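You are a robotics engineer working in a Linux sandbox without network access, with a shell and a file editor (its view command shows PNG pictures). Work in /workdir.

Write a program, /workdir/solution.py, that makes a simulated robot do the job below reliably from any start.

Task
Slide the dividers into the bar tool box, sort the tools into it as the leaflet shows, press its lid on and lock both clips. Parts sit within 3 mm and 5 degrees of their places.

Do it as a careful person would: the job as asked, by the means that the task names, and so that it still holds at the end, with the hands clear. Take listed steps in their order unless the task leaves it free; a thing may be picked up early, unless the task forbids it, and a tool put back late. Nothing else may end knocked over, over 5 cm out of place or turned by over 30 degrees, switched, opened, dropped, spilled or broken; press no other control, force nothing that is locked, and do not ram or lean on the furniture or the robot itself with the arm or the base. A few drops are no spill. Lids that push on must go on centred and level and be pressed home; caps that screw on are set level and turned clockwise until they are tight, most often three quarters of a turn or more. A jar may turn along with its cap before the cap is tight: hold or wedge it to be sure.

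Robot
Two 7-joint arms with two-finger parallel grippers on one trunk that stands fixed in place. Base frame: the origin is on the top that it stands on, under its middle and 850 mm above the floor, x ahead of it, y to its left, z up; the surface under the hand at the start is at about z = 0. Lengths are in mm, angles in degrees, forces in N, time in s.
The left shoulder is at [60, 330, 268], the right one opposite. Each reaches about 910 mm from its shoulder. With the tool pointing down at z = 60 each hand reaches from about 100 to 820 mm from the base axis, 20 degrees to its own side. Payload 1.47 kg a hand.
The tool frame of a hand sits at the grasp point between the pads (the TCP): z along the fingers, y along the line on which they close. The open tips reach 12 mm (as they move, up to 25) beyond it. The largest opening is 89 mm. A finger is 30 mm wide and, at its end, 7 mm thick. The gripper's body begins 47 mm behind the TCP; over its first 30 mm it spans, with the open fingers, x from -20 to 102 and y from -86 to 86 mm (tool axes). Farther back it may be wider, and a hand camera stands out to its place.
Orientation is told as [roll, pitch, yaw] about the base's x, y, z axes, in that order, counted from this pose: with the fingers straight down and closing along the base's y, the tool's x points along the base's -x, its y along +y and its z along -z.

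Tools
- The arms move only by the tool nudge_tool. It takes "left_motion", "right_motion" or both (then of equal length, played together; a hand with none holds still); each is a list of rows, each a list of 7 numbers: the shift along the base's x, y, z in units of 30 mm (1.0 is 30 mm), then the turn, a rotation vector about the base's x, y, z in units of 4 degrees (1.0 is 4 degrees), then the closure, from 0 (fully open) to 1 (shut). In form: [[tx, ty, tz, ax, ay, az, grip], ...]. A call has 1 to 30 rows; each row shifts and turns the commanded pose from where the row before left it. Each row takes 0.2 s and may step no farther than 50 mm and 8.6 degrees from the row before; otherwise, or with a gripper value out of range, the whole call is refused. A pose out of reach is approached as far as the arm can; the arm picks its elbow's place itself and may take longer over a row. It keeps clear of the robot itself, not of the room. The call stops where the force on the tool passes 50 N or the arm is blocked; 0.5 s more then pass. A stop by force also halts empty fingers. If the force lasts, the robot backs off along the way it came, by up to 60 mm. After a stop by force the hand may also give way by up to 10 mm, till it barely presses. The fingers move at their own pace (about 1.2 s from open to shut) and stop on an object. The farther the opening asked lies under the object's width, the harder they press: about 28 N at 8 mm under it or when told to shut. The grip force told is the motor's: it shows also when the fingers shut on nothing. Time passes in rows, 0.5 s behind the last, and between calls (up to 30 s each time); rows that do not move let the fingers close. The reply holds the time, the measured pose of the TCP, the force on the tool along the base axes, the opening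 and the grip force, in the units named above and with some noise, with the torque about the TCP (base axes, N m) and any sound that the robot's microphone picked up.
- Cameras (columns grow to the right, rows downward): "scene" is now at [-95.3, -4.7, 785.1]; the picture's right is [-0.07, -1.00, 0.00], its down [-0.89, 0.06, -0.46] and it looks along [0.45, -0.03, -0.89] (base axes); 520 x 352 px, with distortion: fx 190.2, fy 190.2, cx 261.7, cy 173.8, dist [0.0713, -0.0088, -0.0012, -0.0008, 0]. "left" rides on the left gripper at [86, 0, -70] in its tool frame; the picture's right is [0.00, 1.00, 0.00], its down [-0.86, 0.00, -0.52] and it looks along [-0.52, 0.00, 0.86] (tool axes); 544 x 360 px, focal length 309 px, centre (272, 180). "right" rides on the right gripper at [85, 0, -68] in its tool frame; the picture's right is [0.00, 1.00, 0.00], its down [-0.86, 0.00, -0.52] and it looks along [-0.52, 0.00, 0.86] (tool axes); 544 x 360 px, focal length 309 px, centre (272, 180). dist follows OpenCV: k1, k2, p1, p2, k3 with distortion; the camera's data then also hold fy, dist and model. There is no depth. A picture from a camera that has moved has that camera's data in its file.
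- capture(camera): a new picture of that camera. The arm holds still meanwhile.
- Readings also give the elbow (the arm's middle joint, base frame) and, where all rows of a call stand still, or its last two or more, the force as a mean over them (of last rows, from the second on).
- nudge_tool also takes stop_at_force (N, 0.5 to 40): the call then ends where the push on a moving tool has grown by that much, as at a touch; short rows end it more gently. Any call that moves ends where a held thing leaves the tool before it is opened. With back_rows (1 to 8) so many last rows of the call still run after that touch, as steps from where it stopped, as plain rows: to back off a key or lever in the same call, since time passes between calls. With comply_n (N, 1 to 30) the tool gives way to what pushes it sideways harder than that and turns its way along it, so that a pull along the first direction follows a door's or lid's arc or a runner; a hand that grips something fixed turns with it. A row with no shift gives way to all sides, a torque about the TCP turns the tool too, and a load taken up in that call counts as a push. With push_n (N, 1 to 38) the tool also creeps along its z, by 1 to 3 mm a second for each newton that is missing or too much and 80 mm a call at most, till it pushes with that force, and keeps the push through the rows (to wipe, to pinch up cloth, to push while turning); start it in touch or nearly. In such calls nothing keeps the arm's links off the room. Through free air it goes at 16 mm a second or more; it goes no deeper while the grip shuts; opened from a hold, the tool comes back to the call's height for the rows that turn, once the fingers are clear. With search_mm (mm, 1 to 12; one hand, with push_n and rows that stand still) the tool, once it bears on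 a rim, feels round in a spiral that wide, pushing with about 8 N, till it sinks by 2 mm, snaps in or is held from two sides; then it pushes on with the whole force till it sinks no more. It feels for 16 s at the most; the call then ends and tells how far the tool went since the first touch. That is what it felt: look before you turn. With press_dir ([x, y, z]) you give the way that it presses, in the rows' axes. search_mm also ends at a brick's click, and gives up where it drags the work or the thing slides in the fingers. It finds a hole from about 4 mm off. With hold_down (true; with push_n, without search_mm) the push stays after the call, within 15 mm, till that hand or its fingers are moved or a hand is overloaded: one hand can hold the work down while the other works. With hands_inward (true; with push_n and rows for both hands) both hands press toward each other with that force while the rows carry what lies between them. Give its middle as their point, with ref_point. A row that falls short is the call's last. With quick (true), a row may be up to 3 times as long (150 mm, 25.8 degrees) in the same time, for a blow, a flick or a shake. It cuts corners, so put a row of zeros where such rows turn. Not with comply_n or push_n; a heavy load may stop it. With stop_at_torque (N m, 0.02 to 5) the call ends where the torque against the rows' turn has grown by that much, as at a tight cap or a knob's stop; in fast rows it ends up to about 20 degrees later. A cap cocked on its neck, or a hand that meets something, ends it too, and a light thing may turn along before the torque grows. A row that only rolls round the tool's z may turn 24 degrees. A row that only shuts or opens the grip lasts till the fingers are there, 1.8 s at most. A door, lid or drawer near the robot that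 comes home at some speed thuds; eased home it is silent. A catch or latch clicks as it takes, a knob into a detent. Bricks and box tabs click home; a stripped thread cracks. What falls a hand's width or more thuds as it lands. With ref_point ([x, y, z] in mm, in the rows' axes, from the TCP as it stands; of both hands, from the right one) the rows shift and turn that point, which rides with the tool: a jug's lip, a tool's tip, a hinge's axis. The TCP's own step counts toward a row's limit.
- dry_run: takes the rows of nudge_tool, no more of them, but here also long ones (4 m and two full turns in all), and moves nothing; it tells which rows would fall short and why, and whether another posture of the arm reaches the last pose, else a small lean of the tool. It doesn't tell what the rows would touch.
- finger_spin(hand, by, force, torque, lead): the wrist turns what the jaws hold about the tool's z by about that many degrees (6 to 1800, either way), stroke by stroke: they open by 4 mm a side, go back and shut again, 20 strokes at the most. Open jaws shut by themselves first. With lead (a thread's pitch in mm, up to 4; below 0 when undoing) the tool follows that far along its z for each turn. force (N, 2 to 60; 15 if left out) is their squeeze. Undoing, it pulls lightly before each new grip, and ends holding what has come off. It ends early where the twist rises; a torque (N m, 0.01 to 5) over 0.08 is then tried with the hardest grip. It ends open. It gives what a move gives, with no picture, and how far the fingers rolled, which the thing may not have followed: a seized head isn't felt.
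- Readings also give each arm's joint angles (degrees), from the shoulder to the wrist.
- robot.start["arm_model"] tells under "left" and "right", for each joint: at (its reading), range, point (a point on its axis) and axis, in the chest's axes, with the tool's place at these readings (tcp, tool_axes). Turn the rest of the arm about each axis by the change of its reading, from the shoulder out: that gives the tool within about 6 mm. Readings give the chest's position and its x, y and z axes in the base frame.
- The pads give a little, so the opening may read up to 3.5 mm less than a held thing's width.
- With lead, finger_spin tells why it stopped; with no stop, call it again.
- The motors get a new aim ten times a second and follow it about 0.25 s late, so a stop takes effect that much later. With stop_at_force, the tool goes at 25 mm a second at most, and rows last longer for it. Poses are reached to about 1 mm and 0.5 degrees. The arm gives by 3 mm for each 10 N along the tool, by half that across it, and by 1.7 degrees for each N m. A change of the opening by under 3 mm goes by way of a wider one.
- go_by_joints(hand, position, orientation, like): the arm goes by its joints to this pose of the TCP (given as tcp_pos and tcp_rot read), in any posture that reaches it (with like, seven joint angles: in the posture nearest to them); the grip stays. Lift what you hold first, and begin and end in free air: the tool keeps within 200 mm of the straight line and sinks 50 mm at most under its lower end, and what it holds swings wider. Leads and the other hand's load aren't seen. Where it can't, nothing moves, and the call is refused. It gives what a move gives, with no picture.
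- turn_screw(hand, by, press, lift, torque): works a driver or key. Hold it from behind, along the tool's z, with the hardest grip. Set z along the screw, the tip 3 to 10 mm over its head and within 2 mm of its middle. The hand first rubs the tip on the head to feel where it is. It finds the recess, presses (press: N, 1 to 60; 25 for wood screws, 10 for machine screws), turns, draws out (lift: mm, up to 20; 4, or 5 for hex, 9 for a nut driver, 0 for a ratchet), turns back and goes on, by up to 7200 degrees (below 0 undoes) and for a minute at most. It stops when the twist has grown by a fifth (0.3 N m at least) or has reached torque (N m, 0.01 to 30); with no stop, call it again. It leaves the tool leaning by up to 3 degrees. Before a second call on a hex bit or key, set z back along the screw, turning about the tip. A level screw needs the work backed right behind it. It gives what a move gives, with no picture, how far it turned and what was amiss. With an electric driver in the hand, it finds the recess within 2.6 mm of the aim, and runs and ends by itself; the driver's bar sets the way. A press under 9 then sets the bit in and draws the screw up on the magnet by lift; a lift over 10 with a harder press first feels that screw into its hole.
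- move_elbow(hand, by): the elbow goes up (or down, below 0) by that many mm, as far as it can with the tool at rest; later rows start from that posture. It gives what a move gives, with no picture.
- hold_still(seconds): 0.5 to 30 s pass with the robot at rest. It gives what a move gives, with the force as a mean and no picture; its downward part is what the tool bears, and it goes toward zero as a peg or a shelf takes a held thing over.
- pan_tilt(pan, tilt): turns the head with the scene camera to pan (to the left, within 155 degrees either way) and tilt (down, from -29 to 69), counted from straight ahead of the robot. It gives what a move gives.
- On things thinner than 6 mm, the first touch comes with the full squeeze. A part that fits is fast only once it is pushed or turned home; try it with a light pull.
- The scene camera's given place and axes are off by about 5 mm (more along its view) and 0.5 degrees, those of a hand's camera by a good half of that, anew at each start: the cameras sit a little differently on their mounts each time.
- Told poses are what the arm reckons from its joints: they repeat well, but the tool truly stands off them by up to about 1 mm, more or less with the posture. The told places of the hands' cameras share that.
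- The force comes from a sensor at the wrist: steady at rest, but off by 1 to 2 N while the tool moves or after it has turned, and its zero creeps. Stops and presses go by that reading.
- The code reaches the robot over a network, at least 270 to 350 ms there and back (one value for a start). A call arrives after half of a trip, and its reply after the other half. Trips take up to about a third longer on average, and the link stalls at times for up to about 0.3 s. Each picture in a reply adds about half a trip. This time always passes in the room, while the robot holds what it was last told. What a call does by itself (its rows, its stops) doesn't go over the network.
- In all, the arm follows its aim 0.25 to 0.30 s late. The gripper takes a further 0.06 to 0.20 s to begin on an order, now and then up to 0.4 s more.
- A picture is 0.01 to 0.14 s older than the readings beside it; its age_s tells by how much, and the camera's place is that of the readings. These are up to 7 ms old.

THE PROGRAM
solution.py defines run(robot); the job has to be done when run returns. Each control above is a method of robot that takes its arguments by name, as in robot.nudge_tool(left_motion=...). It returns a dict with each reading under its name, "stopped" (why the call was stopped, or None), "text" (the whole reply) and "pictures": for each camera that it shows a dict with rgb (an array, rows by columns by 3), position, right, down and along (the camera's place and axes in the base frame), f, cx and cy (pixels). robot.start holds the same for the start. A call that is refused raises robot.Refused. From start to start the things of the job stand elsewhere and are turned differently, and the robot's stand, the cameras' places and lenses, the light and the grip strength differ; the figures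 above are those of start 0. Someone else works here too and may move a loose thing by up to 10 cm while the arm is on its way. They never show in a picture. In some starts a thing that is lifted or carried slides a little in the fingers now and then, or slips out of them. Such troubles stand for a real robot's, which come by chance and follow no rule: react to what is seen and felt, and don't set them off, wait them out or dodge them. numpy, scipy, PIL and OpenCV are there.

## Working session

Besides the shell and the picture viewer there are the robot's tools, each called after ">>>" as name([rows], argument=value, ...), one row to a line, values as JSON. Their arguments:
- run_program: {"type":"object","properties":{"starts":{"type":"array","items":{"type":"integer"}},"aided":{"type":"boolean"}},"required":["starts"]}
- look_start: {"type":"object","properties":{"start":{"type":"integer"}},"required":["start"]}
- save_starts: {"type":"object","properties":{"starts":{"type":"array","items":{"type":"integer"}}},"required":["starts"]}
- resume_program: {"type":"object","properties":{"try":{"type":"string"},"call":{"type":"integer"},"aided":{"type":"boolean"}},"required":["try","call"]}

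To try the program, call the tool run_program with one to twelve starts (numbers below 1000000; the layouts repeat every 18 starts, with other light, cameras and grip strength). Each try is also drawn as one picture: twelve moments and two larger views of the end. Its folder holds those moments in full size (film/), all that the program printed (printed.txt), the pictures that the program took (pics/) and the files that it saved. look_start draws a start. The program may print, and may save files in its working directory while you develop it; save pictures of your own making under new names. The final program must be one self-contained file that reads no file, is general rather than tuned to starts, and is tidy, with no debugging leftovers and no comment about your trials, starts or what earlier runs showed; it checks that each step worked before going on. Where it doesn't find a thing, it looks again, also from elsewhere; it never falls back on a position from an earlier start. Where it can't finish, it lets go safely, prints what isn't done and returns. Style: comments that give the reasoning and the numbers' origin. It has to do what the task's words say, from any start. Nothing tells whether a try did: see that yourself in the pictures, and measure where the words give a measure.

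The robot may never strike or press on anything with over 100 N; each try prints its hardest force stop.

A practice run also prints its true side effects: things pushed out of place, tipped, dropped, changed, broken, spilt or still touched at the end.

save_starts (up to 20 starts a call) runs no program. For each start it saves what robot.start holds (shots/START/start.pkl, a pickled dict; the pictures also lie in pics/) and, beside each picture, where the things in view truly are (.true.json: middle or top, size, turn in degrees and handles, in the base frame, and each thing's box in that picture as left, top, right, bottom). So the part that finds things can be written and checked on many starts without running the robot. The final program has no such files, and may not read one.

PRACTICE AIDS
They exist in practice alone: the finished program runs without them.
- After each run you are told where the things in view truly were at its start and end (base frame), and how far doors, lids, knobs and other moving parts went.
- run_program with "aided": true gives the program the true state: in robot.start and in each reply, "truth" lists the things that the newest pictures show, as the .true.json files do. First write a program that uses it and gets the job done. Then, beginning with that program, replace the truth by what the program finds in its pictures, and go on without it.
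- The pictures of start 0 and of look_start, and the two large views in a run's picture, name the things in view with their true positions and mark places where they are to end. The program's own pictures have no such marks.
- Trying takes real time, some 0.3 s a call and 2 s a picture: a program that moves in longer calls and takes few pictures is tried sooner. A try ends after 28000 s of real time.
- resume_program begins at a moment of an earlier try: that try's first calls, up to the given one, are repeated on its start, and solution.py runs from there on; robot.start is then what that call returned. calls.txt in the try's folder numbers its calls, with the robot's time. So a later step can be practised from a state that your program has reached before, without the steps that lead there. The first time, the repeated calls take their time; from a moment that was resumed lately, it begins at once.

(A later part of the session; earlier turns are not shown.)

View /tmp/m.png

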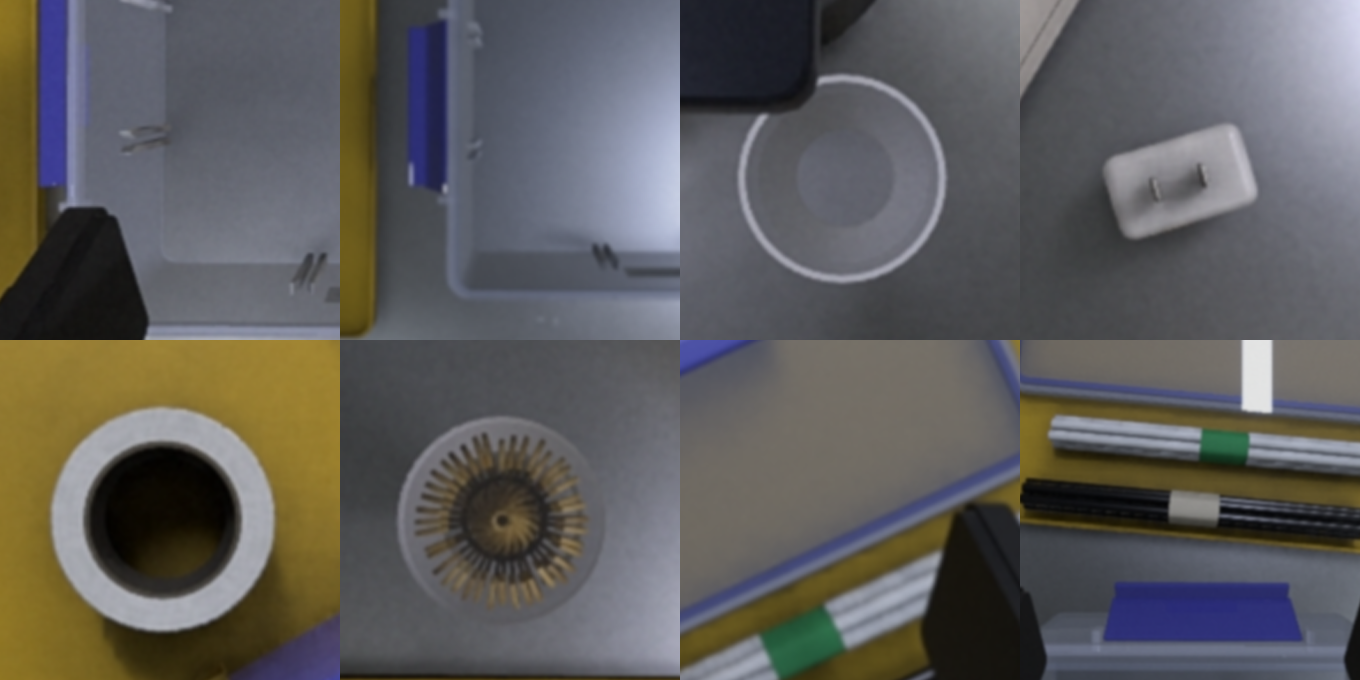

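>>> run_program(starts=[20,21,22,23,24,25,26,27], aided=true)

```text
start 20: the program ran to its end; ended at 128 s after 82 calls; force stops 0; side effects: none; picture: runs/019_start20/film.png
truly, at the start (base frame, mm): bar tool box middle [310.0, -167.0, 43.0], turned -84.0 degrees; long divider middle [357.0, 286.0, 34.0], turned 1.0 degrees; cross divider middle [432.0, 247.0, 34.0], turned 1.0 degrees; cross divider middle [282.0, 245.0, 34.0], turned 1.0 degrees; short divider middle [262.0, 205.0, 34.0], turned 1.0 degrees; sticker roll middle [146.0, 170.0, 20.0], turned -56.0 degrees; spare charger middle [101.0, -58.0, 29.0], turned -84.0 degrees; cased whisk middle [377.0, 183.0, 59.0], turned 7.0 degrees; straw bundle middle [326.0, -348.0, 15.0], turned -1.0 degrees; straw bundle middle [312.0, -385.0, 15.0], turned -1.0 degrees; small measuring cup middle [273.0, 53.0, 30.0], turned 41.0 degrees; small measuring cup middle [477.0, 52.0, 30.0], turned -110.0 degrees; small measuring cup middle [507.0, -116.0, 24.0], turned 1.0 degrees; tool box lid middle [316.0, -505.0, 24.0], turned -1.0 degrees; right lid clip middle [325.0, -304.0, 58.0], turned to 149.5 degrees (shut 0.0, open 150.0); left lid clip middle [295.0, -29.0, 58.0], turned to 149.5 degrees (shut 0.0, open 150.0)
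truly, at the end (base frame, mm): bar tool box middle [310.0, -167.0, 43.0], turned -84.0 degrees; long divider middle [357.0, 286.0, 34.0], turned 1.0 degrees; cross divider middle [432.0, 247.0, 34.0], turned 1.0 degrees; cross divider middle [282.0, 245.0, 34.0], turned 1.0 degrees; short divider middle [262.0, 205.0, 34.0], turned 1.0 degrees; sticker roll middle [146.0, 170.0, 20.0], turned -56.0 degrees; spare charger middle [101.0, -58.0, 29.0], turned -84.0 degrees; cased whisk middle [377.0, 183.0, 59.0], turned 7.0 degrees; straw bundle middle [326.0, -348.0, 15.0], turned -1.0 degrees; straw bundle middle [312.0, -385.0, 15.0], turned -1.0 degrees; small measuring cup middle [273.0, 53.0, 30.0], turned 41.0 degrees; small measuring cup middle [477.0, 52.0, 30.0], turned -110.0 degrees; tool box lid middle [316.0, -505.0, 24.0], turned -1.0 degrees; middle bench drawer middle [61.0, -135.0, -126.0], slid to 0.0 (shut 0.0, open 340.0); right lid clip middle [325.0, -304.0, 58.0], turned to 149.5 degrees (shut 0.0, open 150.0); left tool tray middle [358.0, 170.0, 10.0], turned -89.0 degrees
truly, parts that move: right lid clip turns from 0 (shut) to 150 (open) degrees: 149.5 at the start, 149.5 to 149.5 on the way, 149.5 at the end; left lid clip turns from 0 (shut) to 150 (open) degrees: 149.5 at the start, 149.5 to 149.5 on the way, 149.5 at the end; middle bench drawer slides from 0 (shut) to 340 (open) mm: 0 at the start, 0 to 0 on the way, 0 at the end

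start 21: the program ran to its end; ended at 105 s after 68 calls; force stops 0; side effects: none; picture: runs/019_start21/film.png
truly, at the start (base frame, mm): bar tool box middle [309.0, -175.0, 43.0], turned -176.0 degrees; long divider middle [345.0, 271.0, 34.0], turned 0.0 degrees; cross divider middle [420.0, 231.0, 34.0], turned 0.0 degrees; cross divider middle [270.0, 231.0, 34.0], turned 0.0 degrees; short divider middle [250.0, 191.0, 34.0], turned 0.0 degrees; sticker roll middle [270.0, 137.0, 26.0], turned -90.0 degrees; spare charger middle [233.0, 364.0, 29.0], turned -30.0 degrees; cased whisk middle [437.0, 137.0, 59.0], turned 158.0 degrees; straw bundle middle [342.0, -348.0, 15.0], turned -11.0 degrees; straw bundle middle [321.0, -383.0, 15.0], turned -11.0 degrees; small measuring cup middle [223.0, 47.0, 30.0], turned -72.0 degrees; small measuring cup middle [371.0, -4.0, 24.0], turned -60.0 degrees; small measuring cup middle [466.0, 35.0, 30.0], turned 135.0 degrees; tool box lid middle [305.0, -502.0, 24.0], turned -11.0 degrees; left lid clip middle [448.0, -164.0, 58.0], turned to 149.6 degrees (shut 0.0, open 150.0); left tool tray middle [345.0, 155.0, 10.0], turned -90.0 degrees
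truly, at the end (base frame, mm): bar tool box middle [309.0, -175.0, 43.0], turned -176.0 degrees; long divider middle [345.0, 271.0, 34.0], turned 0.0 degrees; cross divider middle [420.0, 231.0, 34.0], turned 0.0 degrees; cross divider middle [270.0, 231.0, 34.0], turned 0.0 degrees; short divider middle [250.0, 191.0, 34.0], turned 0.0 degrees; sticker roll middle [270.0, 137.0, 26.0], turned -90.0 degrees; spare charger middle [233.0, 364.0, 29.0], turned -30.0 degrees; cased whisk middle [437.0, 137.0, 59.0], turned 158.0 degrees; straw bundle middle [342.0, -348.0, 15.0], turned -11.0 degrees; straw bundle middle [321.0, -383.0, 15.0], turned -11.0 degrees; small measuring cup middle [223.0, 47.0, 30.0], turned -72.0 degrees; small measuring cup middle [371.0, -4.0, 24.0], turned -60.0 degrees; small measuring cup middle [466.0, 35.0, 30.0], turned 135.0 degrees; tool box lid middle [305.0, -502.0, 24.0], turned -11.0 degrees; left lid clip middle [448.0, -164.0, 58.0], turned to 149.6 degrees (shut 0.0, open 150.0); left tool tray middle [345.0, 155.0, 10.0], turned -90.0 degrees
truly, parts that move: left lid clip turns from 0 (shut) to 150 (open) degrees: 149.6 at the start, 149.6 to 149.6 on the way, 149.6 at the end; right lid clip turns from 0 (shut) to 150 (open) degrees: 149.6 at the start, 149.6 to 149.6 on the way, 149.6 at the end

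start 22: the program ran to its end; ended at 110 s after 69 calls; force stops 0; side effects: none; picture: runs/019_start22/film.png
truly, at the start (base frame, mm): bar tool box middle [317.0, -15.0, 43.0], turned 91.0 degrees; long divider middle [345.0, 421.0, 34.0], turned 0.0 degrees; cross divider middle [420.0, 381.0, 34.0], turned 0.0 degrees; cross divider middle [270.0, 381.0, 34.0], turned 0.0 degrees; short divider middle [250.0, 341.0, 34.0], turned 0.0 degrees; sticker roll middle [368.0, 536.0, 20.0], turned -54.0 degrees; spare charger middle [451.0, 216.0, 35.0], turned -39.0 degrees; cased whisk middle [262.0, 536.0, 53.0], turned -115.0 degrees; straw bundle middle [310.0, -202.0, 15.0], turned 0.0 degrees; straw bundle middle [296.0, -240.0, 15.0], turned 0.0 degrees; small measuring cup middle [233.0, 256.0, 30.0], turned 5.0 degrees; small measuring cup middle [70.0, 82.0, 24.0], turned -75.0 degrees; small measuring cup middle [485.0, 74.0, 24.0], turned 111.0 degrees; tool box lid middle [301.0, -360.0, 24.0], turned 0.0 degrees; right lid clip middle [315.0, 123.0, 58.0], turned to 149.6 degrees (shut 0.0, open 150.0); left tool tray middle [345.0, 305.0, 10.0], turned -90.0 degrees
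truly, at the end (base frame, mm): bar tool box middle [317.0, -15.0, 43.0], turned 91.0 degrees; long divider middle [345.0, 421.0, 34.0], turned 0.0 degrees; cross divider middle [420.0, 381.0, 34.0], turned 0.0 degrees; cross divider middle [270.0, 381.0, 34.0], turned 0.0 degrees; short divider middle [250.0, 341.0, 34.0], turned 0.0 degrees; sticker roll middle [368.0, 536.0, 20.0], turned -54.0 degrees; spare charger middle [451.0, 216.0, 35.0], turned -39.0 degrees; cased whisk middle [262.0, 536.0, 53.0], turned -115.0 degrees; straw bundle middle [310.0, -202.0, 15.0], turned 0.0 degrees; straw bundle middle [296.0, -240.0, 15.0], turned 0.0 degrees; small measuring cup middle [233.0, 256.0, 30.0], turned 5.0 degrees; small measuring cup middle [70.0, 82.0, 24.0], turned -75.0 degrees; small measuring cup middle [485.0, 74.0, 24.0], turned 111.0 degrees; tool box lid middle [301.0, -360.0, 24.0], turned 0.0 degrees; left lid clip middle [318.0, -154.0, 58.0], turned to 149.6 degrees (shut 0.0, open 150.0); right tool tray middle [302.0, -324.0, 5.0], turned -90.0 degrees
truly, parts that move: right lid clip turns from 0 (shut) to 150 (open) degrees: 149.6 at the start, 149.6 to 149.6 on the way, 149.6 at the end; left lid clip turns from 0 (shut) to 150 (open) degrees: 149.6 at the start, 149.6 to 149.6 on the way, 149.6 at the end; middle bench drawer slides from 0 (shut) to 340 (open) mm: 0 at the start, 0 to 0 on the way, 0 at the end

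start 23: the program ran to its end; ended at 119 s after 73 calls; force stops 0; side effects: none; picture: runs/019_start23/film.png
truly, at the start (base frame, mm): bar tool box middle [358.0, -161.0, 43.0], turned -95.0 degrees; long divider middle [345.0, 271.0, 34.0], turned 0.0 degrees; cross divider middle [420.0, 231.0, 34.0], turned 0.0 degrees; cross divider middle [270.0, 231.0, 34.0], turned 0.0 degrees; short divider middle [250.0, 191.0, 34.0], turned 0.0 degrees; sticker roll middle [79.0, -128.0, 20.0], turned -57.0 degrees; spare charger middle [502.0, -154.0, 29.0], turned 119.0 degrees; cased whisk middle [568.0, 166.0, 53.0], turned -149.0 degrees; straw bundle middle [339.0, -355.0, 15.0], turned 3.0 degrees; straw bundle middle [327.0, -394.0, 15.0], turned 3.0 degrees; small measuring cup middle [109.0, 60.0, 24.0], turned -146.0 degrees; small measuring cup middle [316.0, 360.0, 24.0], turned -93.0 degrees; small measuring cup middle [462.0, 36.0, 30.0], turned -40.0 degrees; tool box lid middle [340.0, -514.0, 24.0], turned 3.0 degrees; right lid clip middle [346.0, -299.0, 58.0], turned to 149.6 degrees (shut 0.0, open 150.0); sachet pitcher lid middle [760.0, 258.0, 258.0], turned -81.0 degrees
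truly, at the end (base frame, mm): bar tool box middle [358.0, -161.0, 43.0], turned -95.0 degrees; long divider middle [345.0, 271.0, 34.0], turned 0.0 degrees; cross divider middle [420.0, 231.0, 34.0], turned 0.0 degrees; cross divider middle [270.0, 231.0, 34.0], turned 0.0 degrees; short divider middle [250.0, 191.0, 34.0], turned 0.0 degrees; sticker roll middle [79.0, -128.0, 20.0], turned -57.0 degrees; spare charger middle [502.0, -154.0, 29.0], turned 119.0 degrees; cased whisk middle [568.0, 166.0, 53.0], turned -149.0 degrees; straw bundle middle [339.0, -355.0, 15.0], turned 3.0 degrees; straw bundle middle [327.0, -394.0, 15.0], turned 3.0 degrees; small measuring cup middle [109.0, 60.0, 24.0], turned -146.0 degrees; small measuring cup middle [316.0, 360.0, 24.0], turned -93.0 degrees; small measuring cup middle [462.0, 36.0, 30.0], turned -40.0 degrees; tool box lid middle [340.0, -514.0, 24.0], turned 3.0 degrees; middle bench drawer middle [61.0, -135.0, -126.0], slid to 0.0 (shut 0.0, open 340.0); left lid clip middle [370.0, -23.0, 58.0], turned to 149.6 degrees (shut 0.0, open 150.0)
truly, parts that move: right lid clip turns from 0 (shut) to 150 (open) degrees: 149.6 at the start, 149.6 to 149.6 on the way, 149.6 at the end; left lid clip turns from 0 (shut) to 150 (open) degrees: 149.6 at the start, 149.6 to 149.6 on the way, 149.6 at the end; middle bench drawer slides from 0 (shut) to 340 (open) mm: 0 at the start, 0 to 0 on the way, 0 at the end

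start 24: the program ran to its end; ended at 106 s after 69 calls; force stops 0; side effects: none; picture: runs/019_start24/film.png
truly, at the start (base frame, mm): bar tool box middle [356.0, -80.0, 43.0], turned -15.0 degrees; long divider middle [345.0, 371.0, 34.0], turned 0.0 degrees; cross divider middle [420.0, 331.0, 34.0], turned 0.0 degrees; cross divider middle [270.0, 331.0, 34.0], turned 0.0 degrees; short divider middle [250.0, 291.0, 34.0], turned 0.0 degrees; sticker roll middle [350.0, 276.0, 26.0], turned -2.0 degrees; spare charger middle [316.0, 89.0, 29.0], turned 60.0 degrees; cased whisk middle [568.0, 266.0, 53.0], turned 127.0 degrees; straw bundle middle [350.0, -247.0, 15.0], turned -1.0 degrees; straw bundle middle [335.0, -285.0, 15.0], turned -1.0 degrees; small measuring cup middle [220.0, 96.0, 24.0], turned 177.0 degrees; small measuring cup middle [125.0, 123.0, 24.0], turned 35.0 degrees; small measuring cup middle [470.0, 147.0, 30.0], turned -166.0 degrees; tool box lid middle [339.0, -405.0, 24.0], turned -1.0 degrees; left tool tray middle [345.0, 255.0, 10.0], turned -90.0 degrees; right lid clip middle [490.0, -116.0, 58.0], turned to 149.6 degrees (shut 0.0, open 150.0)
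truly, at the end (base frame, mm): bar tool box middle [356.0, -80.0, 43.0], turned -15.0 degrees; long divider middle [345.0, 371.0, 34.0], turned 0.0 degrees; cross divider middle [420.0, 331.0, 34.0], turned 0.0 degrees; cross divider middle [270.0, 331.0, 34.0], turned 0.0 degrees; short divider middle [250.0, 291.0, 34.0], turned 0.0 degrees; sticker roll middle [350.0, 276.0, 26.0], turned -2.0 degrees; spare charger middle [316.0, 89.0, 29.0], turned 60.0 degrees; cased whisk middle [568.0, 266.0, 53.0], turned 127.0 degrees; straw bundle middle [350.0, -247.0, 15.0], turned -1.0 degrees; straw bundle middle [335.0, -285.0, 15.0], turned -1.0 degrees; small measuring cup middle [220.0, 96.0, 24.0], turned 177.0 degrees; small measuring cup middle [125.0, 123.0, 24.0], turned 35.0 degrees; small measuring cup middle [470.0, 147.0, 30.0], turned -166.0 degrees; tool box lid middle [339.0, -405.0, 24.0], turned -1.0 degrees; right lid clip middle [490.0, -116.0, 58.0], turned to 149.6 degrees (shut 0.0, open 150.0); right tool tray middle [339.0, -369.0, 5.0], turned -91.0 degrees
truly, parts that move: right lid clip turns from 0 (shut) to 150 (open) degrees: 149.6 at the start, 149.6 to 149.6 on the way, 149.6 at the end; left lid clip turns from 0 (shut) to 150 (open) degrees: 149.6 at the start, 149.6 to 149.6 on the way, 149.6 at the end

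start 25: the program ran to its end; ended at 105 s after 69 calls; force stops 0; side effects: none; picture: runs/019_start25/film.png
truly, at the start (base frame, mm): bar tool box middle [259.0, -118.0, 43.0], turned 179.0 degrees; long divider middle [345.0, 371.0, 34.0], turned 0.0 degrees; cross divider middle [420.0, 331.0, 34.0], turned 0.0 degrees; cross divider middle [270.0, 331.0, 34.0], turned 0.0 degrees; short divider middle [250.0, 291.0, 34.0], turned 0.0 degrees; sticker roll middle [352.0, 467.0, 20.0], turned -120.0 degrees; spare charger middle [541.0, 241.0, 29.0], turned 157.0 degrees; cased whisk middle [388.0, 184.0, 59.0], turned 93.0 degrees; straw bundle middle [358.0, -257.0, 15.0], turned 1.0 degrees; straw bundle middle [345.0, -295.0, 15.0], turned 1.0 degrees; small measuring cup middle [98.0, 150.0, 24.0], turned 124.0 degrees; small measuring cup middle [288.0, 50.0, 24.0], turned 112.0 degrees; small measuring cup middle [485.0, -78.0, 24.0], turned 94.0 degrees; tool box lid middle [353.0, -415.0, 24.0], turned 1.0 degrees; left lid clip middle [398.0, -120.0, 58.0], turned to 149.6 degrees (shut 0.0, open 150.0); left tool tray middle [345.0, 255.0, 10.0], turned -90.0 degrees
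truly, at the end (base frame, mm): bar tool box middle [259.0, -118.0, 43.0], turned 179.0 degrees; long divider middle [345.0, 371.0, 34.0], turned 0.0 degrees; cross divider middle [420.0, 331.0, 34.0], turned 0.0 degrees; cross divider middle [270.0, 331.0, 34.0], turned 0.0 degrees; short divider middle [250.0, 291.0, 34.0], turned 0.0 degrees; sticker roll middle [352.0, 467.0, 20.0], turned -120.0 degrees; spare charger middle [541.0, 241.0, 29.0], turned 157.0 degrees; cased whisk middle [388.0, 184.0, 59.0], turned 93.0 degrees; straw bundle middle [358.0, -257.0, 15.0], turned 1.0 degrees; straw bundle middle [345.0, -295.0, 15.0], turned 1.0 degrees; small measuring cup middle [98.0, 150.0, 24.0], turned 124.0 degrees; small measuring cup middle [288.0, 50.0, 24.0], turned 112.0 degrees; small measuring cup middle [485.0, -78.0, 24.0], turned 94.0 degrees; tool box lid middle [353.0, -415.0, 24.0], turned 1.0 degrees; left lid clip middle [398.0, -120.0, 58.0], turned to 149.6 degrees (shut 0.0, open 150.0); tool box leaflet middle [643.0, -50.0, 133.0], turned -92.0 degrees
truly, parts that move: left lid clip turns from 0 (shut) to 150 (open) degrees: 149.6 at the start, 149.6 to 149.6 on the way, 149.6 at the end; right lid clip turns from 0 (shut) to 150 (open) degrees: 149.6 at the start, 149.6 to 149.6 on the way, 149.6 at the end

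start 26: the program ran to its end; ended at 108 s after 69 calls; force stops 0; side effects: none; picture: runs/019_start26/film.png
truly, at the start (base frame, mm): bar tool box middle [246.0, -59.0, 43.0], turned 146.0 degrees; long divider middle [345.0, 371.0, 34.0], turned 0.0 degrees; cross divider middle [420.0, 331.0, 34.0], turned 0.0 degrees; cross divider middle [270.0, 331.0, 34.0], turned 0.0 degrees; short divider middle [250.0, 291.0, 34.0], turned 0.0 degrees; spare charger middle [312.0, 147.0, 35.0], turned 11.0 degrees; cased whisk middle [542.0, 285.0, 53.0], turned -155.0 degrees; straw bundle middle [353.0, -253.0, 15.0], turned 0.0 degrees; straw bundle middle [339.0, -291.0, 15.0], turned 0.0 degrees; small measuring cup middle [224.0, 157.0, 30.0], turned 18.0 degrees; small measuring cup middle [458.0, 148.0, 30.0], turned 15.0 degrees; small measuring cup middle [230.0, 243.0, 30.0], turned 111.0 degrees; tool box lid middle [345.0, -411.0, 24.0], turned 0.0 degrees; water pitcher lid middle [616.0, 488.0, 288.0], turned -111.0 degrees; water pitcher middle [599.0, 494.0, 150.0], turned -111.0 degrees; left tool tray middle [345.0, 255.0, 10.0], turned -90.0 degrees
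truly, at the end (base frame, mm): bar tool box middle [246.0, -59.0, 43.0], turned 146.0 degrees; long divider middle [345.0, 371.0, 34.0], turned 0.0 degrees; cross divider middle [420.0, 331.0, 34.0], turned 0.0 degrees; cross divider middle [270.0, 331.0, 34.0], turned 0.0 degrees; short divider middle [250.0, 291.0, 34.0], turned 0.0 degrees; sticker roll middle [238.0, 479.0, 20.0], turned -94.0 degrees; spare charger middle [312.0, 147.0, 35.0], turned 11.0 degrees; cased whisk middle [542.0, 285.0, 53.0], turned -155.0 degrees; straw bundle middle [353.0, -253.0, 15.0], turned 0.0 degrees; straw bundle middle [339.0, -291.0, 15.0], turned 0.0 degrees; small measuring cup middle [224.0, 157.0, 30.0], turned 18.0 degrees; small measuring cup middle [458.0, 148.0, 30.0], turned 15.0 degrees; small measuring cup middle [230.0, 243.0, 30.0], turned 111.0 degrees; tool box lid middle [345.0, -411.0, 24.0], turned 0.0 degrees; left lid clip middle [361.0, -137.0, 58.0], turned to 149.6 degrees (shut 0.0, open 150.0); right tool tray middle [345.0, -375.0, 5.0], turned -90.0 degrees
truly, parts that move: left lid clip turns from 0 (shut) to 150 (open) degrees: 149.6 at the start, 149.6 to 149.6 on the way, 149.6 at the end; right lid clip turns from 0 (shut) to 150 (open) degrees: 149.6 at the start, 149.6 to 149.6 on the way, 149.6 at the end

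start 27: the program ran to its end; ended at 101 s after 70 calls; force stops 0; side effects: none; picture: runs/019_start27/film.png
truly, at the start (base frame, mm): bar tool box middle [379.0, -60.0, 43.0], turned 18.0 degrees; long divider middle [364.0, 355.0, 34.0], turned -3.0 degrees; cross divider middle [437.0, 311.0, 34.0], turned -3.0 degrees; cross divider middle [287.0, 319.0, 34.0], turned -3.0 degrees; short divider middle [265.0, 281.0, 34.0], turned -3.0 degrees; sticker roll middle [22.0, 197.0, 20.0], turned -141.0 degrees; spare charger middle [353.0, 444.0, 29.0], turned 155.0 degrees; cased whisk middle [135.0, 104.0, 53.0], turned -67.0 degrees; straw bundle middle [385.0, -243.0, 15.0], turned -2.0 degrees; straw bundle middle [370.0, -280.0, 15.0], turned -2.0 degrees; small measuring cup middle [248.0, 147.0, 30.0], turned -113.0 degrees; small measuring cup middle [343.0, 142.0, 30.0], turned -88.0 degrees; small measuring cup middle [444.0, 224.0, 30.0], turned -150.0 degrees; tool box lid middle [373.0, -400.0, 24.0], turned -2.0 degrees; water pitcher lid middle [616.0, 488.0, 288.0], turned -111.0 degrees; water pitcher middle [599.0, 494.0, 150.0], turned -111.0 degrees
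truly, at the end (base frame, mm): bar tool box middle [379.0, -60.0, 43.0], turned 18.0 degrees; long divider middle [364.0, 355.0, 34.0], turned -3.0 degrees; cross divider middle [437.0, 311.0, 34.0], turned -3.0 degrees; cross divider middle [287.0, 319.0, 34.0], turned -3.0 degrees; short divider middle [265.0, 281.0, 34.0], turned -3.0 degrees; sticker roll middle [22.0, 197.0, 20.0], turned -141.0 degrees; spare charger middle [353.0, 444.0, 29.0], turned 155.0 degrees; cased whisk middle [135.0, 104.0, 53.0], turned -67.0 degrees; straw bundle middle [385.0, -243.0, 15.0], turned -2.0 degrees; straw bundle middle [370.0, -280.0, 15.0], turned -2.0 degrees; small measuring cup middle [248.0, 147.0, 30.0], turned -113.0 degrees; small measuring cup middle [343.0, 142.0, 30.0], turned -88.0 degrees; small measuring cup middle [444.0, 224.0, 30.0], turned -150.0 degrees; tool box lid middle [373.0, -400.0, 24.0], turned -2.0 degrees; left lid clip middle [247.0, -103.0, 58.0], turned to 149.6 degrees (shut 0.0, open 150.0); right tool tray middle [374.0, -364.0, 5.0], turned -92.0 degrees
truly, parts that move: right lid clip turns from 0 (shut) to 150 (open) degrees: 149.6 at the start, 149.6 to 149.6 on the way, 149.6 at the end; left lid clip turns from 0 (shut) to 150 (open) degrees: 149.6 at the start, 149.6 to 149.6 on the way, 149.6 at the end; middle bench drawer slides from 0 (shut) to 340 (open) mm: 0 at the start, 0 to 0 on the way, 0 at the end
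```

>>> run_program(starts=[28,29,30,31,32,33,34,35], aided=true)

```text
start 28: the program ran to its end; ended at 116 s after 72 calls; force stops 0; side effects: none; picture: runs/020_start28/film.png
truly, at the start (base frame, mm): bar tool box middle [289.0, -200.0, 43.0], turned 170.0 degrees; long divider middle [295.0, 271.0, 34.0], turned 0.0 degrees; cross divider middle [370.0, 231.0, 34.0], turned 0.0 degrees; cross divider middle [220.0, 231.0, 34.0], turned 0.0 degrees; short divider middle [200.0, 191.0, 34.0], turned 0.0 degrees; sticker roll middle [497.0, 170.0, 20.0], turned -169.0 degrees; spare charger middle [274.0, -26.0, 29.0], turned 142.0 degrees; cased whisk middle [400.0, 145.0, 59.0], turned -90.0 degrees; straw bundle middle [296.0, -356.0, 15.0], turned 0.0 degrees; straw bundle middle [283.0, -394.0, 15.0], turned 0.0 degrees; small measuring cup middle [191.0, 90.0, 30.0], turned -159.0 degrees; small measuring cup middle [6.0, 149.0, 24.0], turned 7.0 degrees; small measuring cup middle [324.0, 353.0, 24.0], turned -84.0 degrees; tool box lid middle [289.0, -514.0, 24.0], turned 0.0 degrees; left lid clip middle [425.0, -225.0, 58.0], turned to 149.6 degrees (shut 0.0, open 150.0); tool box leaflet middle [593.0, -134.0, 133.0], turned -89.0 degrees
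truly, at the end (base frame, mm): bar tool box middle [289.0, -200.0, 43.0], turned 170.0 degrees; long divider middle [295.0, 271.0, 34.0], turned 0.0 degrees; cross divider middle [370.0, 231.0, 34.0], turned 0.0 degrees; cross divider middle [220.0, 231.0, 34.0], turned 0.0 degrees; short divider middle [200.0, 191.0, 34.0], turned 0.0 degrees; sticker roll middle [497.0, 170.0, 20.0], turned -169.0 degrees; spare charger middle [274.0, -26.0, 29.0], turned 142.0 degrees; cased whisk middle [400.0, 145.0, 59.0], turned -90.0 degrees; straw bundle middle [296.0, -356.0, 15.0], turned 0.0 degrees; straw bundle middle [283.0, -394.0, 15.0], turned 0.0 degrees; small measuring cup middle [191.0, 90.0, 30.0], turned -159.0 degrees; small measuring cup middle [6.0, 149.0, 24.0], turned 7.0 degrees; small measuring cup middle [324.0, 353.0, 24.0], turned -84.0 degrees; tool box lid middle [289.0, -514.0, 24.0], turned 0.0 degrees; left tool tray middle [295.0, 155.0, 10.0], turned -90.0 degrees; right lid clip middle [152.0, -175.0, 58.0], turned to 149.6 degrees (shut 0.0, open 150.0)
truly, parts that move: left lid clip turns from 0 (shut) to 150 (open) degrees: 149.6 at the start, 149.6 to 149.6 on the way, 149.6 at the end; right lid clip turns from 0 (shut) to 150 (open) degrees: 149.6 at the start, 149.6 to 149.6 on the way, 149.6 at the end

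start 29: the program ran to its end; ended at 105 s after 71 calls; force stops 0; side effects: none; picture: runs/020_start29/film.png
truly, at the start (base frame, mm): bar tool box middle [217.0, -91.0, 43.0], turned -96.0 degrees; long divider middle [307.0, 336.0, 34.0], turned 1.0 degrees; cross divider middle [383.0, 298.0, 34.0], turned 1.0 degrees; cross divider middle [233.0, 294.0, 34.0], turned 1.0 degrees; short divider middle [214.0, 254.0, 34.0], turned 1.0 degrees; sticker roll middle [110.0, 206.0, 20.0], turned 0.0 degrees; spare charger middle [388.0, 136.0, 35.0], turned 149.0 degrees; cased whisk middle [400.0, -48.0, 53.0], turned -71.0 degrees; straw bundle middle [285.0, -302.0, 15.0], turned 2.0 degrees; straw bundle middle [272.0, -340.0, 15.0], turned 2.0 degrees; small measuring cup middle [228.0, 114.0, 30.0], turned 14.0 degrees; small measuring cup middle [434.0, 245.0, 30.0], turned 74.0 degrees; small measuring cup middle [313.0, 124.0, 30.0], turned -128.0 degrees; tool box lid middle [282.0, -460.0, 24.0], turned 2.0 degrees; water pitcher lid middle [566.0, 438.0, 288.0], turned -111.0 degrees; tool box leaflet middle [591.0, -80.0, 133.0], turned -93.0 degrees
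truly, at the end (base frame, mm): bar tool box middle [217.0, -91.0, 43.0], turned -96.0 degrees; long divider middle [307.0, 336.0, 34.0], turned 1.0 degrees; cross divider middle [383.0, 298.0, 34.0], turned 1.0 degrees; cross divider middle [233.0, 294.0, 34.0], turned 1.0 degrees; short divider middle [214.0, 254.0, 34.0], turned 1.0 degrees; sticker roll middle [110.0, 206.0, 20.0], turned 0.0 degrees; spare charger middle [388.0, 136.0, 35.0], turned 149.0 degrees; cased whisk middle [400.0, -48.0, 53.0], turned -71.0 degrees; straw bundle middle [285.0, -302.0, 15.0], turned 2.0 degrees; straw bundle middle [272.0, -340.0, 15.0], turned 2.0 degrees; small measuring cup middle [228.0, 114.0, 30.0], turned 14.0 degrees; small measuring cup middle [434.0, 245.0, 30.0], turned 74.0 degrees; small measuring cup middle [313.0, 124.0, 30.0], turned -128.0 degrees; tool box lid middle [282.0, -460.0, 24.0], turned 2.0 degrees; tool box leaflet middle [591.0, -80.0, 133.0], turned -93.0 degrees; left lid clip middle [230.0, 47.0, 58.0], turned to 149.6 degrees (shut 0.0, open 150.0)
truly, parts that move: right lid clip turns from 0 (shut) to 150 (open) degrees: 149.6 at the start, 149.6 to 149.6 on the way, 149.6 at the end; left lid clip turns from 0 (shut) to 150 (open) degrees: 149.6 at the start, 149.6 to 149.6 on the way, 149.6 at the end

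start 30: the program ran to its end; ended at 123 s after 72 calls; force stops 0; side effects: none; picture: runs/020_start30/film.png
truly, at the start (base frame, mm): bar tool box middle [394.0, -154.0, 43.0], turned -80.0 degrees; long divider middle [345.0, 271.0, 34.0], turned 0.0 degrees; cross divider middle [420.0, 231.0, 34.0], turned 0.0 degrees; cross divider middle [270.0, 231.0, 34.0], turned 0.0 degrees; short divider middle [250.0, 191.0, 34.0], turned 0.0 degrees; sticker roll middle [317.0, 65.0, 26.0], turned -56.0 degrees; spare charger middle [40.0, 131.0, 29.0], turned 57.0 degrees; cased whisk middle [425.0, 169.0, 59.0], turned -155.0 degrees; straw bundle middle [338.0, -352.0, 15.0], turned -3.0 degrees; straw bundle middle [322.0, -389.0, 15.0], turned -3.0 degrees; small measuring cup middle [153.0, -69.0, 24.0], turned 131.0 degrees; small measuring cup middle [224.0, 64.0, 30.0], turned 79.0 degrees; small measuring cup middle [574.0, 205.0, 24.0], turned 114.0 degrees; tool box lid middle [323.0, -509.0, 24.0], turned -3.0 degrees; water pitcher lid middle [616.0, 388.0, 288.0], turned -111.0 degrees; right lid clip middle [418.0, -291.0, 58.0], turned to 149.6 degrees (shut 0.0, open 150.0)
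truly, at the end (base frame, mm): bar tool box middle [394.0, -154.0, 43.0], turned -80.0 degrees; long divider middle [345.0, 271.0, 34.0], turned 0.0 degrees; cross divider middle [420.0, 231.0, 34.0], turned 0.0 degrees; cross divider middle [270.0, 231.0, 34.0], turned 0.0 degrees; short divider middle [250.0, 191.0, 34.0], turned 0.0 degrees; sticker roll middle [317.0, 65.0, 26.0], turned -56.0 degrees; spare charger middle [40.0, 131.0, 29.0], turned 57.0 degrees; cased whisk middle [425.0, 169.0, 59.0], turned -155.0 degrees; straw bundle middle [338.0, -352.0, 15.0], turned -3.0 degrees; straw bundle middle [322.0, -389.0, 15.0], turned -3.0 degrees; small measuring cup middle [153.0, -69.0, 24.0], turned 131.0 degrees; small measuring cup middle [224.0, 64.0, 30.0], turned 79.0 degrees; small measuring cup middle [574.0, 205.0, 24.0], turned 114.0 degrees; tool box lid middle [323.0, -509.0, 24.0], turned -3.0 degrees; left lid clip middle [370.0, -18.0, 58.0], turned to 149.6 degrees (shut 0.0, open 150.0); middle bench drawer middle [61.0, -135.0, -126.0], slid to 0.0 (shut 0.0, open 340.0)
truly, parts that move: right lid clip turns from 0 (shut) to 150 (open) degrees: 149.6 at the start, 149.6 to 149.6 on the way, 149.6 at the end; left lid clip turns from 0 (shut) to 150 (open) degrees: 149.6 at the start, 149.6 to 149.6 on the way, 149.6 at the end; middle bench drawer slides from 0 (shut) to 340 (open) mm: 0 at the start, 0 to 0 on the way, 0 at the end

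start 31: the program ran to its end; ended at 105 s after 69 calls; force stops 0; side effects: none; picture: runs/020_start31/film.png
truly, at the start (base frame, mm): bar tool box middle [317.0, -60.0, 43.0], turned -89.0 degrees; long divider middle [295.0, 371.0, 34.0], turned 0.0 degrees; cross divider middle [370.0, 331.0, 34.0], turned 0.0 degrees; cross divider middle [220.0, 331.0, 34.0], turned 0.0 degrees; short divider middle [200.0, 291.0, 34.0], turned 0.0 degrees; sticker roll middle [192.0, 170.0, 26.0], turned -158.0 degrees; spare charger middle [422.0, 140.0, 35.0], turned -36.0 degrees; cased whisk middle [233.0, 453.0, 53.0], turned -135.0 degrees; straw bundle middle [288.0, -239.0, 15.0], turned 2.0 degrees; straw bundle middle [275.0, -277.0, 15.0], turned 2.0 degrees; small measuring cup middle [36.0, 140.0, 24.0], turned -154.0 degrees; small measuring cup middle [285.0, 157.0, 30.0], turned -85.0 degrees; small measuring cup middle [116.0, 32.0, 24.0], turned 13.0 degrees; tool box lid middle [284.0, -397.0, 24.0], turned 2.0 degrees; right lid clip middle [320.0, -199.0, 58.0], turned to 149.5 degrees (shut 0.0, open 150.0); tool box leaflet middle [584.0, -75.0, 133.0], turned -86.0 degrees
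truly, at the end (base frame, mm): bar tool box middle [317.0, -60.0, 43.0], turned -89.0 degrees; long divider middle [295.0, 371.0, 34.0], turned 0.0 degrees; cross divider middle [370.0, 331.0, 34.0], turned 0.0 degrees; cross divider middle [220.0, 331.0, 34.0], turned 0.0 degrees; short divider middle [200.0, 291.0, 34.0], turned 0.0 degrees; sticker roll middle [192.0, 170.0, 26.0], turned -158.0 degrees; spare charger middle [422.0, 140.0, 35.0], turned -36.0 degrees; cased whisk middle [233.0, 453.0, 53.0], turned -135.0 degrees; straw bundle middle [288.0, -239.0, 15.0], turned 2.0 degrees; straw bundle middle [275.0, -277.0, 15.0], turned 2.0 degrees; small measuring cup middle [36.0, 140.0, 24.0], turned -154.0 degrees; small measuring cup middle [285.0, 157.0, 30.0], turned -85.0 degrees; small measuring cup middle [116.0, 32.0, 24.0], turned 13.0 degrees; tool box lid middle [284.0, -397.0, 24.0], turned 2.0 degrees; right lid clip middle [320.0, -199.0, 58.0], turned to 149.5 degrees (shut 0.0, open 150.0); right tool tray middle [283.0, -361.0, 5.0], turned -88.0 degrees
truly, parts that move: right lid clip turns from 0 (shut) to 150 (open) degrees: 149.5 at the start, 149.5 to 149.5 on the way, 149.5 at the end; left lid clip turns from 0 (shut) to 150 (open) degrees: 149.5 at the start, 149.5 to 149.5 on the way, 149.5 at the end

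start 32: the program ran to its end; ended at 140 s after 91 calls; force stops 0; side effects: none; picture: runs/020_start32/film.png
truly, at the start (base frame, mm): bar tool box middle [203.0, -126.0, 43.0], turned -177.0 degrees; long divider middle [295.0, 321.0, 34.0], turned 0.0 degrees; cross divider middle [370.0, 281.0, 34.0], turned 0.0 degrees; cross divider middle [220.0, 281.0, 34.0], turned 0.0 degrees; short divider middle [200.0, 241.0, 34.0], turned 0.0 degrees; sticker roll middle [193.0, 158.0, 26.0], turned 34.0 degrees; spare charger middle [392.0, -69.0, 29.0], turned -75.0 degrees; cased whisk middle [28.0, 203.0, 53.0], turned 99.0 degrees; straw bundle middle [293.0, -274.0, 15.0], turned -2.0 degrees; straw bundle middle [278.0, -311.0, 15.0], turned -2.0 degrees; small measuring cup middle [235.0, 390.0, 24.0], turned -37.0 degrees; small measuring cup middle [182.0, 25.0, 24.0], turned -92.0 degrees; small measuring cup middle [427.0, 215.0, 30.0], turned 139.0 degrees; tool box lid middle [279.0, -431.0, 24.0], turned -2.0 degrees; left lid clip middle [341.0, -118.0, 58.0], turned to 149.6 degrees (shut 0.0, open 150.0); tool box leaflet middle [596.0, -122.0, 133.0], turned -90.0 degrees
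truly, at the end (base frame, mm): bar tool box middle [203.0, -126.0, 43.0], turned -177.0 degrees; long divider middle [295.0, 321.0, 34.0], turned 0.0 degrees; cross divider middle [370.0, 281.0, 34.0], turned 0.0 degrees; cross divider middle [220.0, 281.0, 34.0], turned 0.0 degrees; short divider middle [200.0, 241.0, 34.0], turned 0.0 degrees; sticker roll middle [193.0, 158.0, 26.0], turned 34.0 degrees; spare charger middle [392.0, -69.0, 29.0], turned -75.0 degrees; cased whisk middle [28.0, 203.0, 53.0], turned 99.0 degrees; straw bundle middle [293.0, -274.0, 15.0], turned -2.0 degrees; straw bundle middle [278.0, -311.0, 15.0], turned -2.0 degrees; small measuring cup middle [235.0, 390.0, 24.0], turned -37.0 degrees; small measuring cup middle [182.0, 25.0, 24.0], turned -92.0 degrees; small measuring cup middle [427.0, 215.0, 30.0], turned 139.0 degrees; tool box lid middle [279.0, -431.0, 24.0], turned -2.0 degrees; left lid clip middle [341.0, -118.0, 58.0], turned to 149.6 degrees (shut 0.0, open 150.0); tool box leaflet middle [596.0, -122.0, 133.0], turned -90.0 degrees
truly, parts that move: left lid clip turns from 0 (shut) to 150 (open) degrees: 149.6 at the start, 149.6 to 149.6 on the way, 149.6 at the end; right lid clip turns from 0 (shut) to 150 (open) degrees: 149.6 at the start, 149.6 to 149.6 on the way, 149.6 at the end

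start 33: the program ran to its end; ended at 99 s after 69 calls; force stops 0; side effects: none; picture: runs/020_start33/film.png
truly, at the start (base frame, mm): bar tool box middle [333.0, -34.0, 43.0], turned -86.0 degrees; long divider middle [332.0, 407.0, 34.0], turned 0.0 degrees; cross divider middle [407.0, 367.0, 34.0], turned 0.0 degrees; cross divider middle [257.0, 368.0, 34.0], turned 0.0 degrees; short divider middle [237.0, 328.0, 34.0], turned 0.0 degrees; sticker roll middle [240.0, 280.0, 26.0], turned 100.0 degrees; spare charger middle [171.0, -142.0, 29.0], turned 122.0 degrees; cased whisk middle [415.0, 277.0, 59.0], turned -97.0 degrees; straw bundle middle [344.0, -256.0, 15.0], turned -3.0 degrees; straw bundle middle [329.0, -293.0, 15.0], turned -3.0 degrees; small measuring cup middle [127.0, 46.0, 24.0], turned -94.0 degrees; small measuring cup middle [266.0, 184.0, 30.0], turned -37.0 degrees; small measuring cup middle [450.0, 198.0, 30.0], turned -170.0 degrees; tool box lid middle [329.0, -413.0, 24.0], turned -3.0 degrees; right lid clip middle [342.0, -172.0, 58.0], turned to 149.5 degrees (shut 0.0, open 150.0); left lid clip middle [325.0, 105.0, 58.0], turned to 149.5 degrees (shut 0.0, open 150.0)
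truly, at the end (base frame, mm): bar tool box middle [333.0, -34.0, 43.0], turned -86.0 degrees; long divider middle [332.0, 407.0, 34.0], turned 0.0 degrees; cross divider middle [407.0, 367.0, 34.0], turned 0.0 degrees; cross divider middle [257.0, 368.0, 34.0], turned 0.0 degrees; short divider middle [237.0, 328.0, 34.0], turned 0.0 degrees; sticker roll middle [240.0, 280.0, 26.0], turned 100.0 degrees; spare charger middle [171.0, -142.0, 29.0], turned 122.0 degrees; cased whisk middle [415.0, 277.0, 59.0], turned -97.0 degrees; straw bundle middle [344.0, -256.0, 15.0], turned -3.0 degrees; straw bundle middle [329.0, -293.0, 15.0], turned -3.0 degrees; small measuring cup middle [127.0, 46.0, 24.0], turned -94.0 degrees; small measuring cup middle [266.0, 184.0, 30.0], turned -37.0 degrees; small measuring cup middle [450.0, 198.0, 30.0], turned -170.0 degrees; tool box lid middle [329.0, -413.0, 24.0], turned -3.0 degrees; right tool tray middle [331.0, -377.0, 5.0], turned -93.0 degrees; left lid clip middle [325.0, 105.0, 58.0], turned to 149.5 degrees (shut 0.0, open 150.0)
truly, parts that move: right lid clip turns from 0 (shut) to 150 (open) degrees: 149.5 at the start, 149.5 to 149.5 on the way, 149.5 at the end; left lid clip turns from 0 (shut) to 150 (open) degrees: 149.5 at the start, 149.5 to 149.5 on the way, 149.5 at the end; middle bench drawer slides from 0 (shut) to 340 (open) mm: 0 at the start, 0 to 0 on the way, 0 at the end

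start 34: the program ran to its end; ended at 125 s after 84 calls; force stops 0; side effects: none; picture: runs/020_start34/film.png
truly, at the start (base frame, mm): bar tool box middle [232.0, -72.0, 43.0], turned 6.0 degrees; long divider middle [345.0, 371.0, 34.0], turned 0.0 degrees; cross divider middle [420.0, 331.0, 34.0], turned 0.0 degrees; cross divider middle [270.0, 331.0, 34.0], turned 0.0 degrees; short divider middle [250.0, 291.0, 34.0], turned 0.0 degrees; sticker roll middle [290.0, 246.0, 26.0], turned -91.0 degrees; spare charger middle [376.0, 201.0, 35.0], turned 84.0 degrees; cased whisk middle [424.0, 267.0, 59.0], turned 2.0 degrees; straw bundle middle [353.0, -253.0, 15.0], turned 0.0 degrees; straw bundle middle [339.0, -291.0, 15.0], turned 0.0 degrees; small measuring cup middle [326.0, 485.0, 24.0], turned 142.0 degrees; small measuring cup middle [460.0, 166.0, 30.0], turned 140.0 degrees; small measuring cup middle [58.0, 88.0, 24.0], turned -112.0 degrees; tool box lid middle [345.0, -411.0, 24.0], turned 0.0 degrees; right lid clip middle [370.0, -59.0, 58.0], turned to 149.6 degrees (shut 0.0, open 150.0); water pitcher lid middle [616.0, 488.0, 288.0], turned -111.0 degrees
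truly, at the end (base frame, mm): bar tool box middle [232.0, -72.0, 43.0], turned 6.0 degrees; long divider middle [345.0, 371.0, 34.0], turned 0.0 degrees; cross divider middle [420.0, 331.0, 34.0], turned 0.0 degrees; cross divider middle [270.0, 331.0, 34.0], turned 0.0 degrees; short divider middle [250.0, 291.0, 34.0], turned 0.0 degrees; sticker roll middle [290.0, 246.0, 26.0], turned -91.0 degrees; spare charger middle [376.0, 201.0, 35.0], turned 84.0 degrees; cased whisk middle [424.0, 267.0, 59.0], turned 2.0 degrees; straw bundle middle [353.0, -253.0, 15.0], turned 0.0 degrees; straw bundle middle [339.0, -291.0, 15.0], turned 0.0 degrees; small measuring cup middle [326.0, 485.0, 24.0], turned 142.0 degrees; small measuring cup middle [460.0, 166.0, 30.0], turned 140.0 degrees; small measuring cup middle [58.0, 88.0, 24.0], turned -112.0 degrees; tool box lid middle [345.0, -411.0, 24.0], turned 0.0 degrees; right tool tray middle [345.0, -375.0, 5.0], turned -90.0 degrees; left lid clip middle [94.0, -85.0, 58.0], turned to 149.6 degrees (shut 0.0, open 150.0)
truly, parts that move: right lid clip turns from 0 (shut) to 150 (open) degrees: 149.6 at the start, 149.6 to 149.6 on the way, 149.6 at the end; left lid clip turns from 0 (shut) to 150 (open) degrees: 149.6 at the start, 149.6 to 149.6 on the way, 149.6 at the end; middle bench drawer slides from 0 (shut) to 340 (open) mm: 0 at the start, 0 to 0 on the way, 0 at the end

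start 35: the program ran to its end; ended at 122 s after 73 calls; force stops 0; side effects: none; picture: runs/020_start35/film.png
truly, at the start (base frame, mm): bar tool box middle [346.0, -156.0, 43.0], turned -93.0 degrees; long divider middle [345.0, 271.0, 34.0], turned 0.0 degrees; cross divider middle [420.0, 231.0, 34.0], turned 0.0 degrees; cross divider middle [270.0, 231.0, 34.0], turned 0.0 degrees; short divider middle [250.0, 191.0, 34.0], turned 0.0 degrees; sticker roll middle [104.0, -8.0, 20.0], turned 156.0 degrees; spare charger middle [69.0, 135.0, 29.0], turned 76.0 degrees; cased whisk middle [398.0, 52.0, 59.0], turned 96.0 degrees; straw bundle middle [363.0, -350.0, 15.0], turned -1.0 degrees; straw bundle middle [491.0, -163.0, 9.0], turned -95.0 degrees; small measuring cup middle [188.0, -232.0, 24.0], turned -21.0 degrees; small measuring cup middle [334.0, 353.0, 24.0], turned 159.0 degrees; small measuring cup middle [295.0, 71.0, 30.0], turned 176.0 degrees; tool box lid middle [352.0, -508.0, 24.0], turned -1.0 degrees; left tool tray middle [345.0, 155.0, 10.0], turned -90.0 degrees; water pitcher lid middle [616.0, 388.0, 288.0], turned -111.0 degrees
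truly, at the end (base frame, mm): bar tool box middle [346.0, -156.0, 43.0], turned -93.0 degrees; long divider middle [345.0, 271.0, 34.0], turned 0.0 degrees; cross divider middle [420.0, 231.0, 34.0], turned 0.0 degrees; cross divider middle [270.0, 231.0, 34.0], turned 0.0 degrees; short divider middle [250.0, 191.0, 34.0], turned 0.0 degrees; sticker roll middle [104.0, -8.0, 20.0], turned 156.0 degrees; spare charger middle [69.0, 135.0, 29.0], turned 76.0 degrees; cased whisk middle [398.0, 52.0, 59.0], turned 96.0 degrees; straw bundle middle [363.0, -350.0, 15.0], turned -1.0 degrees; straw bundle middle [491.0, -163.0, 9.0], turned -95.0 degrees; small measuring cup middle [188.0, -232.0, 24.0], turned -21.0 degrees; small measuring cup middle [334.0, 353.0, 24.0], turned 159.0 degrees; small measuring cup middle [295.0, 71.0, 30.0], turned 176.0 degrees; tool box lid middle [352.0, -508.0, 24.0], turned -1.0 degrees; left lid clip middle [353.0, -17.0, 58.0], turned to 149.5 degrees (shut 0.0, open 150.0); middle bench drawer middle [61.0, -135.0, -126.0], slid to 0.0 (shut 0.0, open 340.0)
truly, parts that move: right lid clip turns from 0 (shut) to 150 (open) degrees: 149.5 at the start, 149.5 to 149.5 on the way, 149.5 at the end; left lid clip turns from 0 (shut) to 150 (open) degrees: 149.5 at the start, 149.5 to 149.5 on the way, 149.5 at the end; middle bench drawer slides from 0 (shut) to 340 (open) mm: 0 at the start, 0 to 0 on the way, 0 at the end
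```

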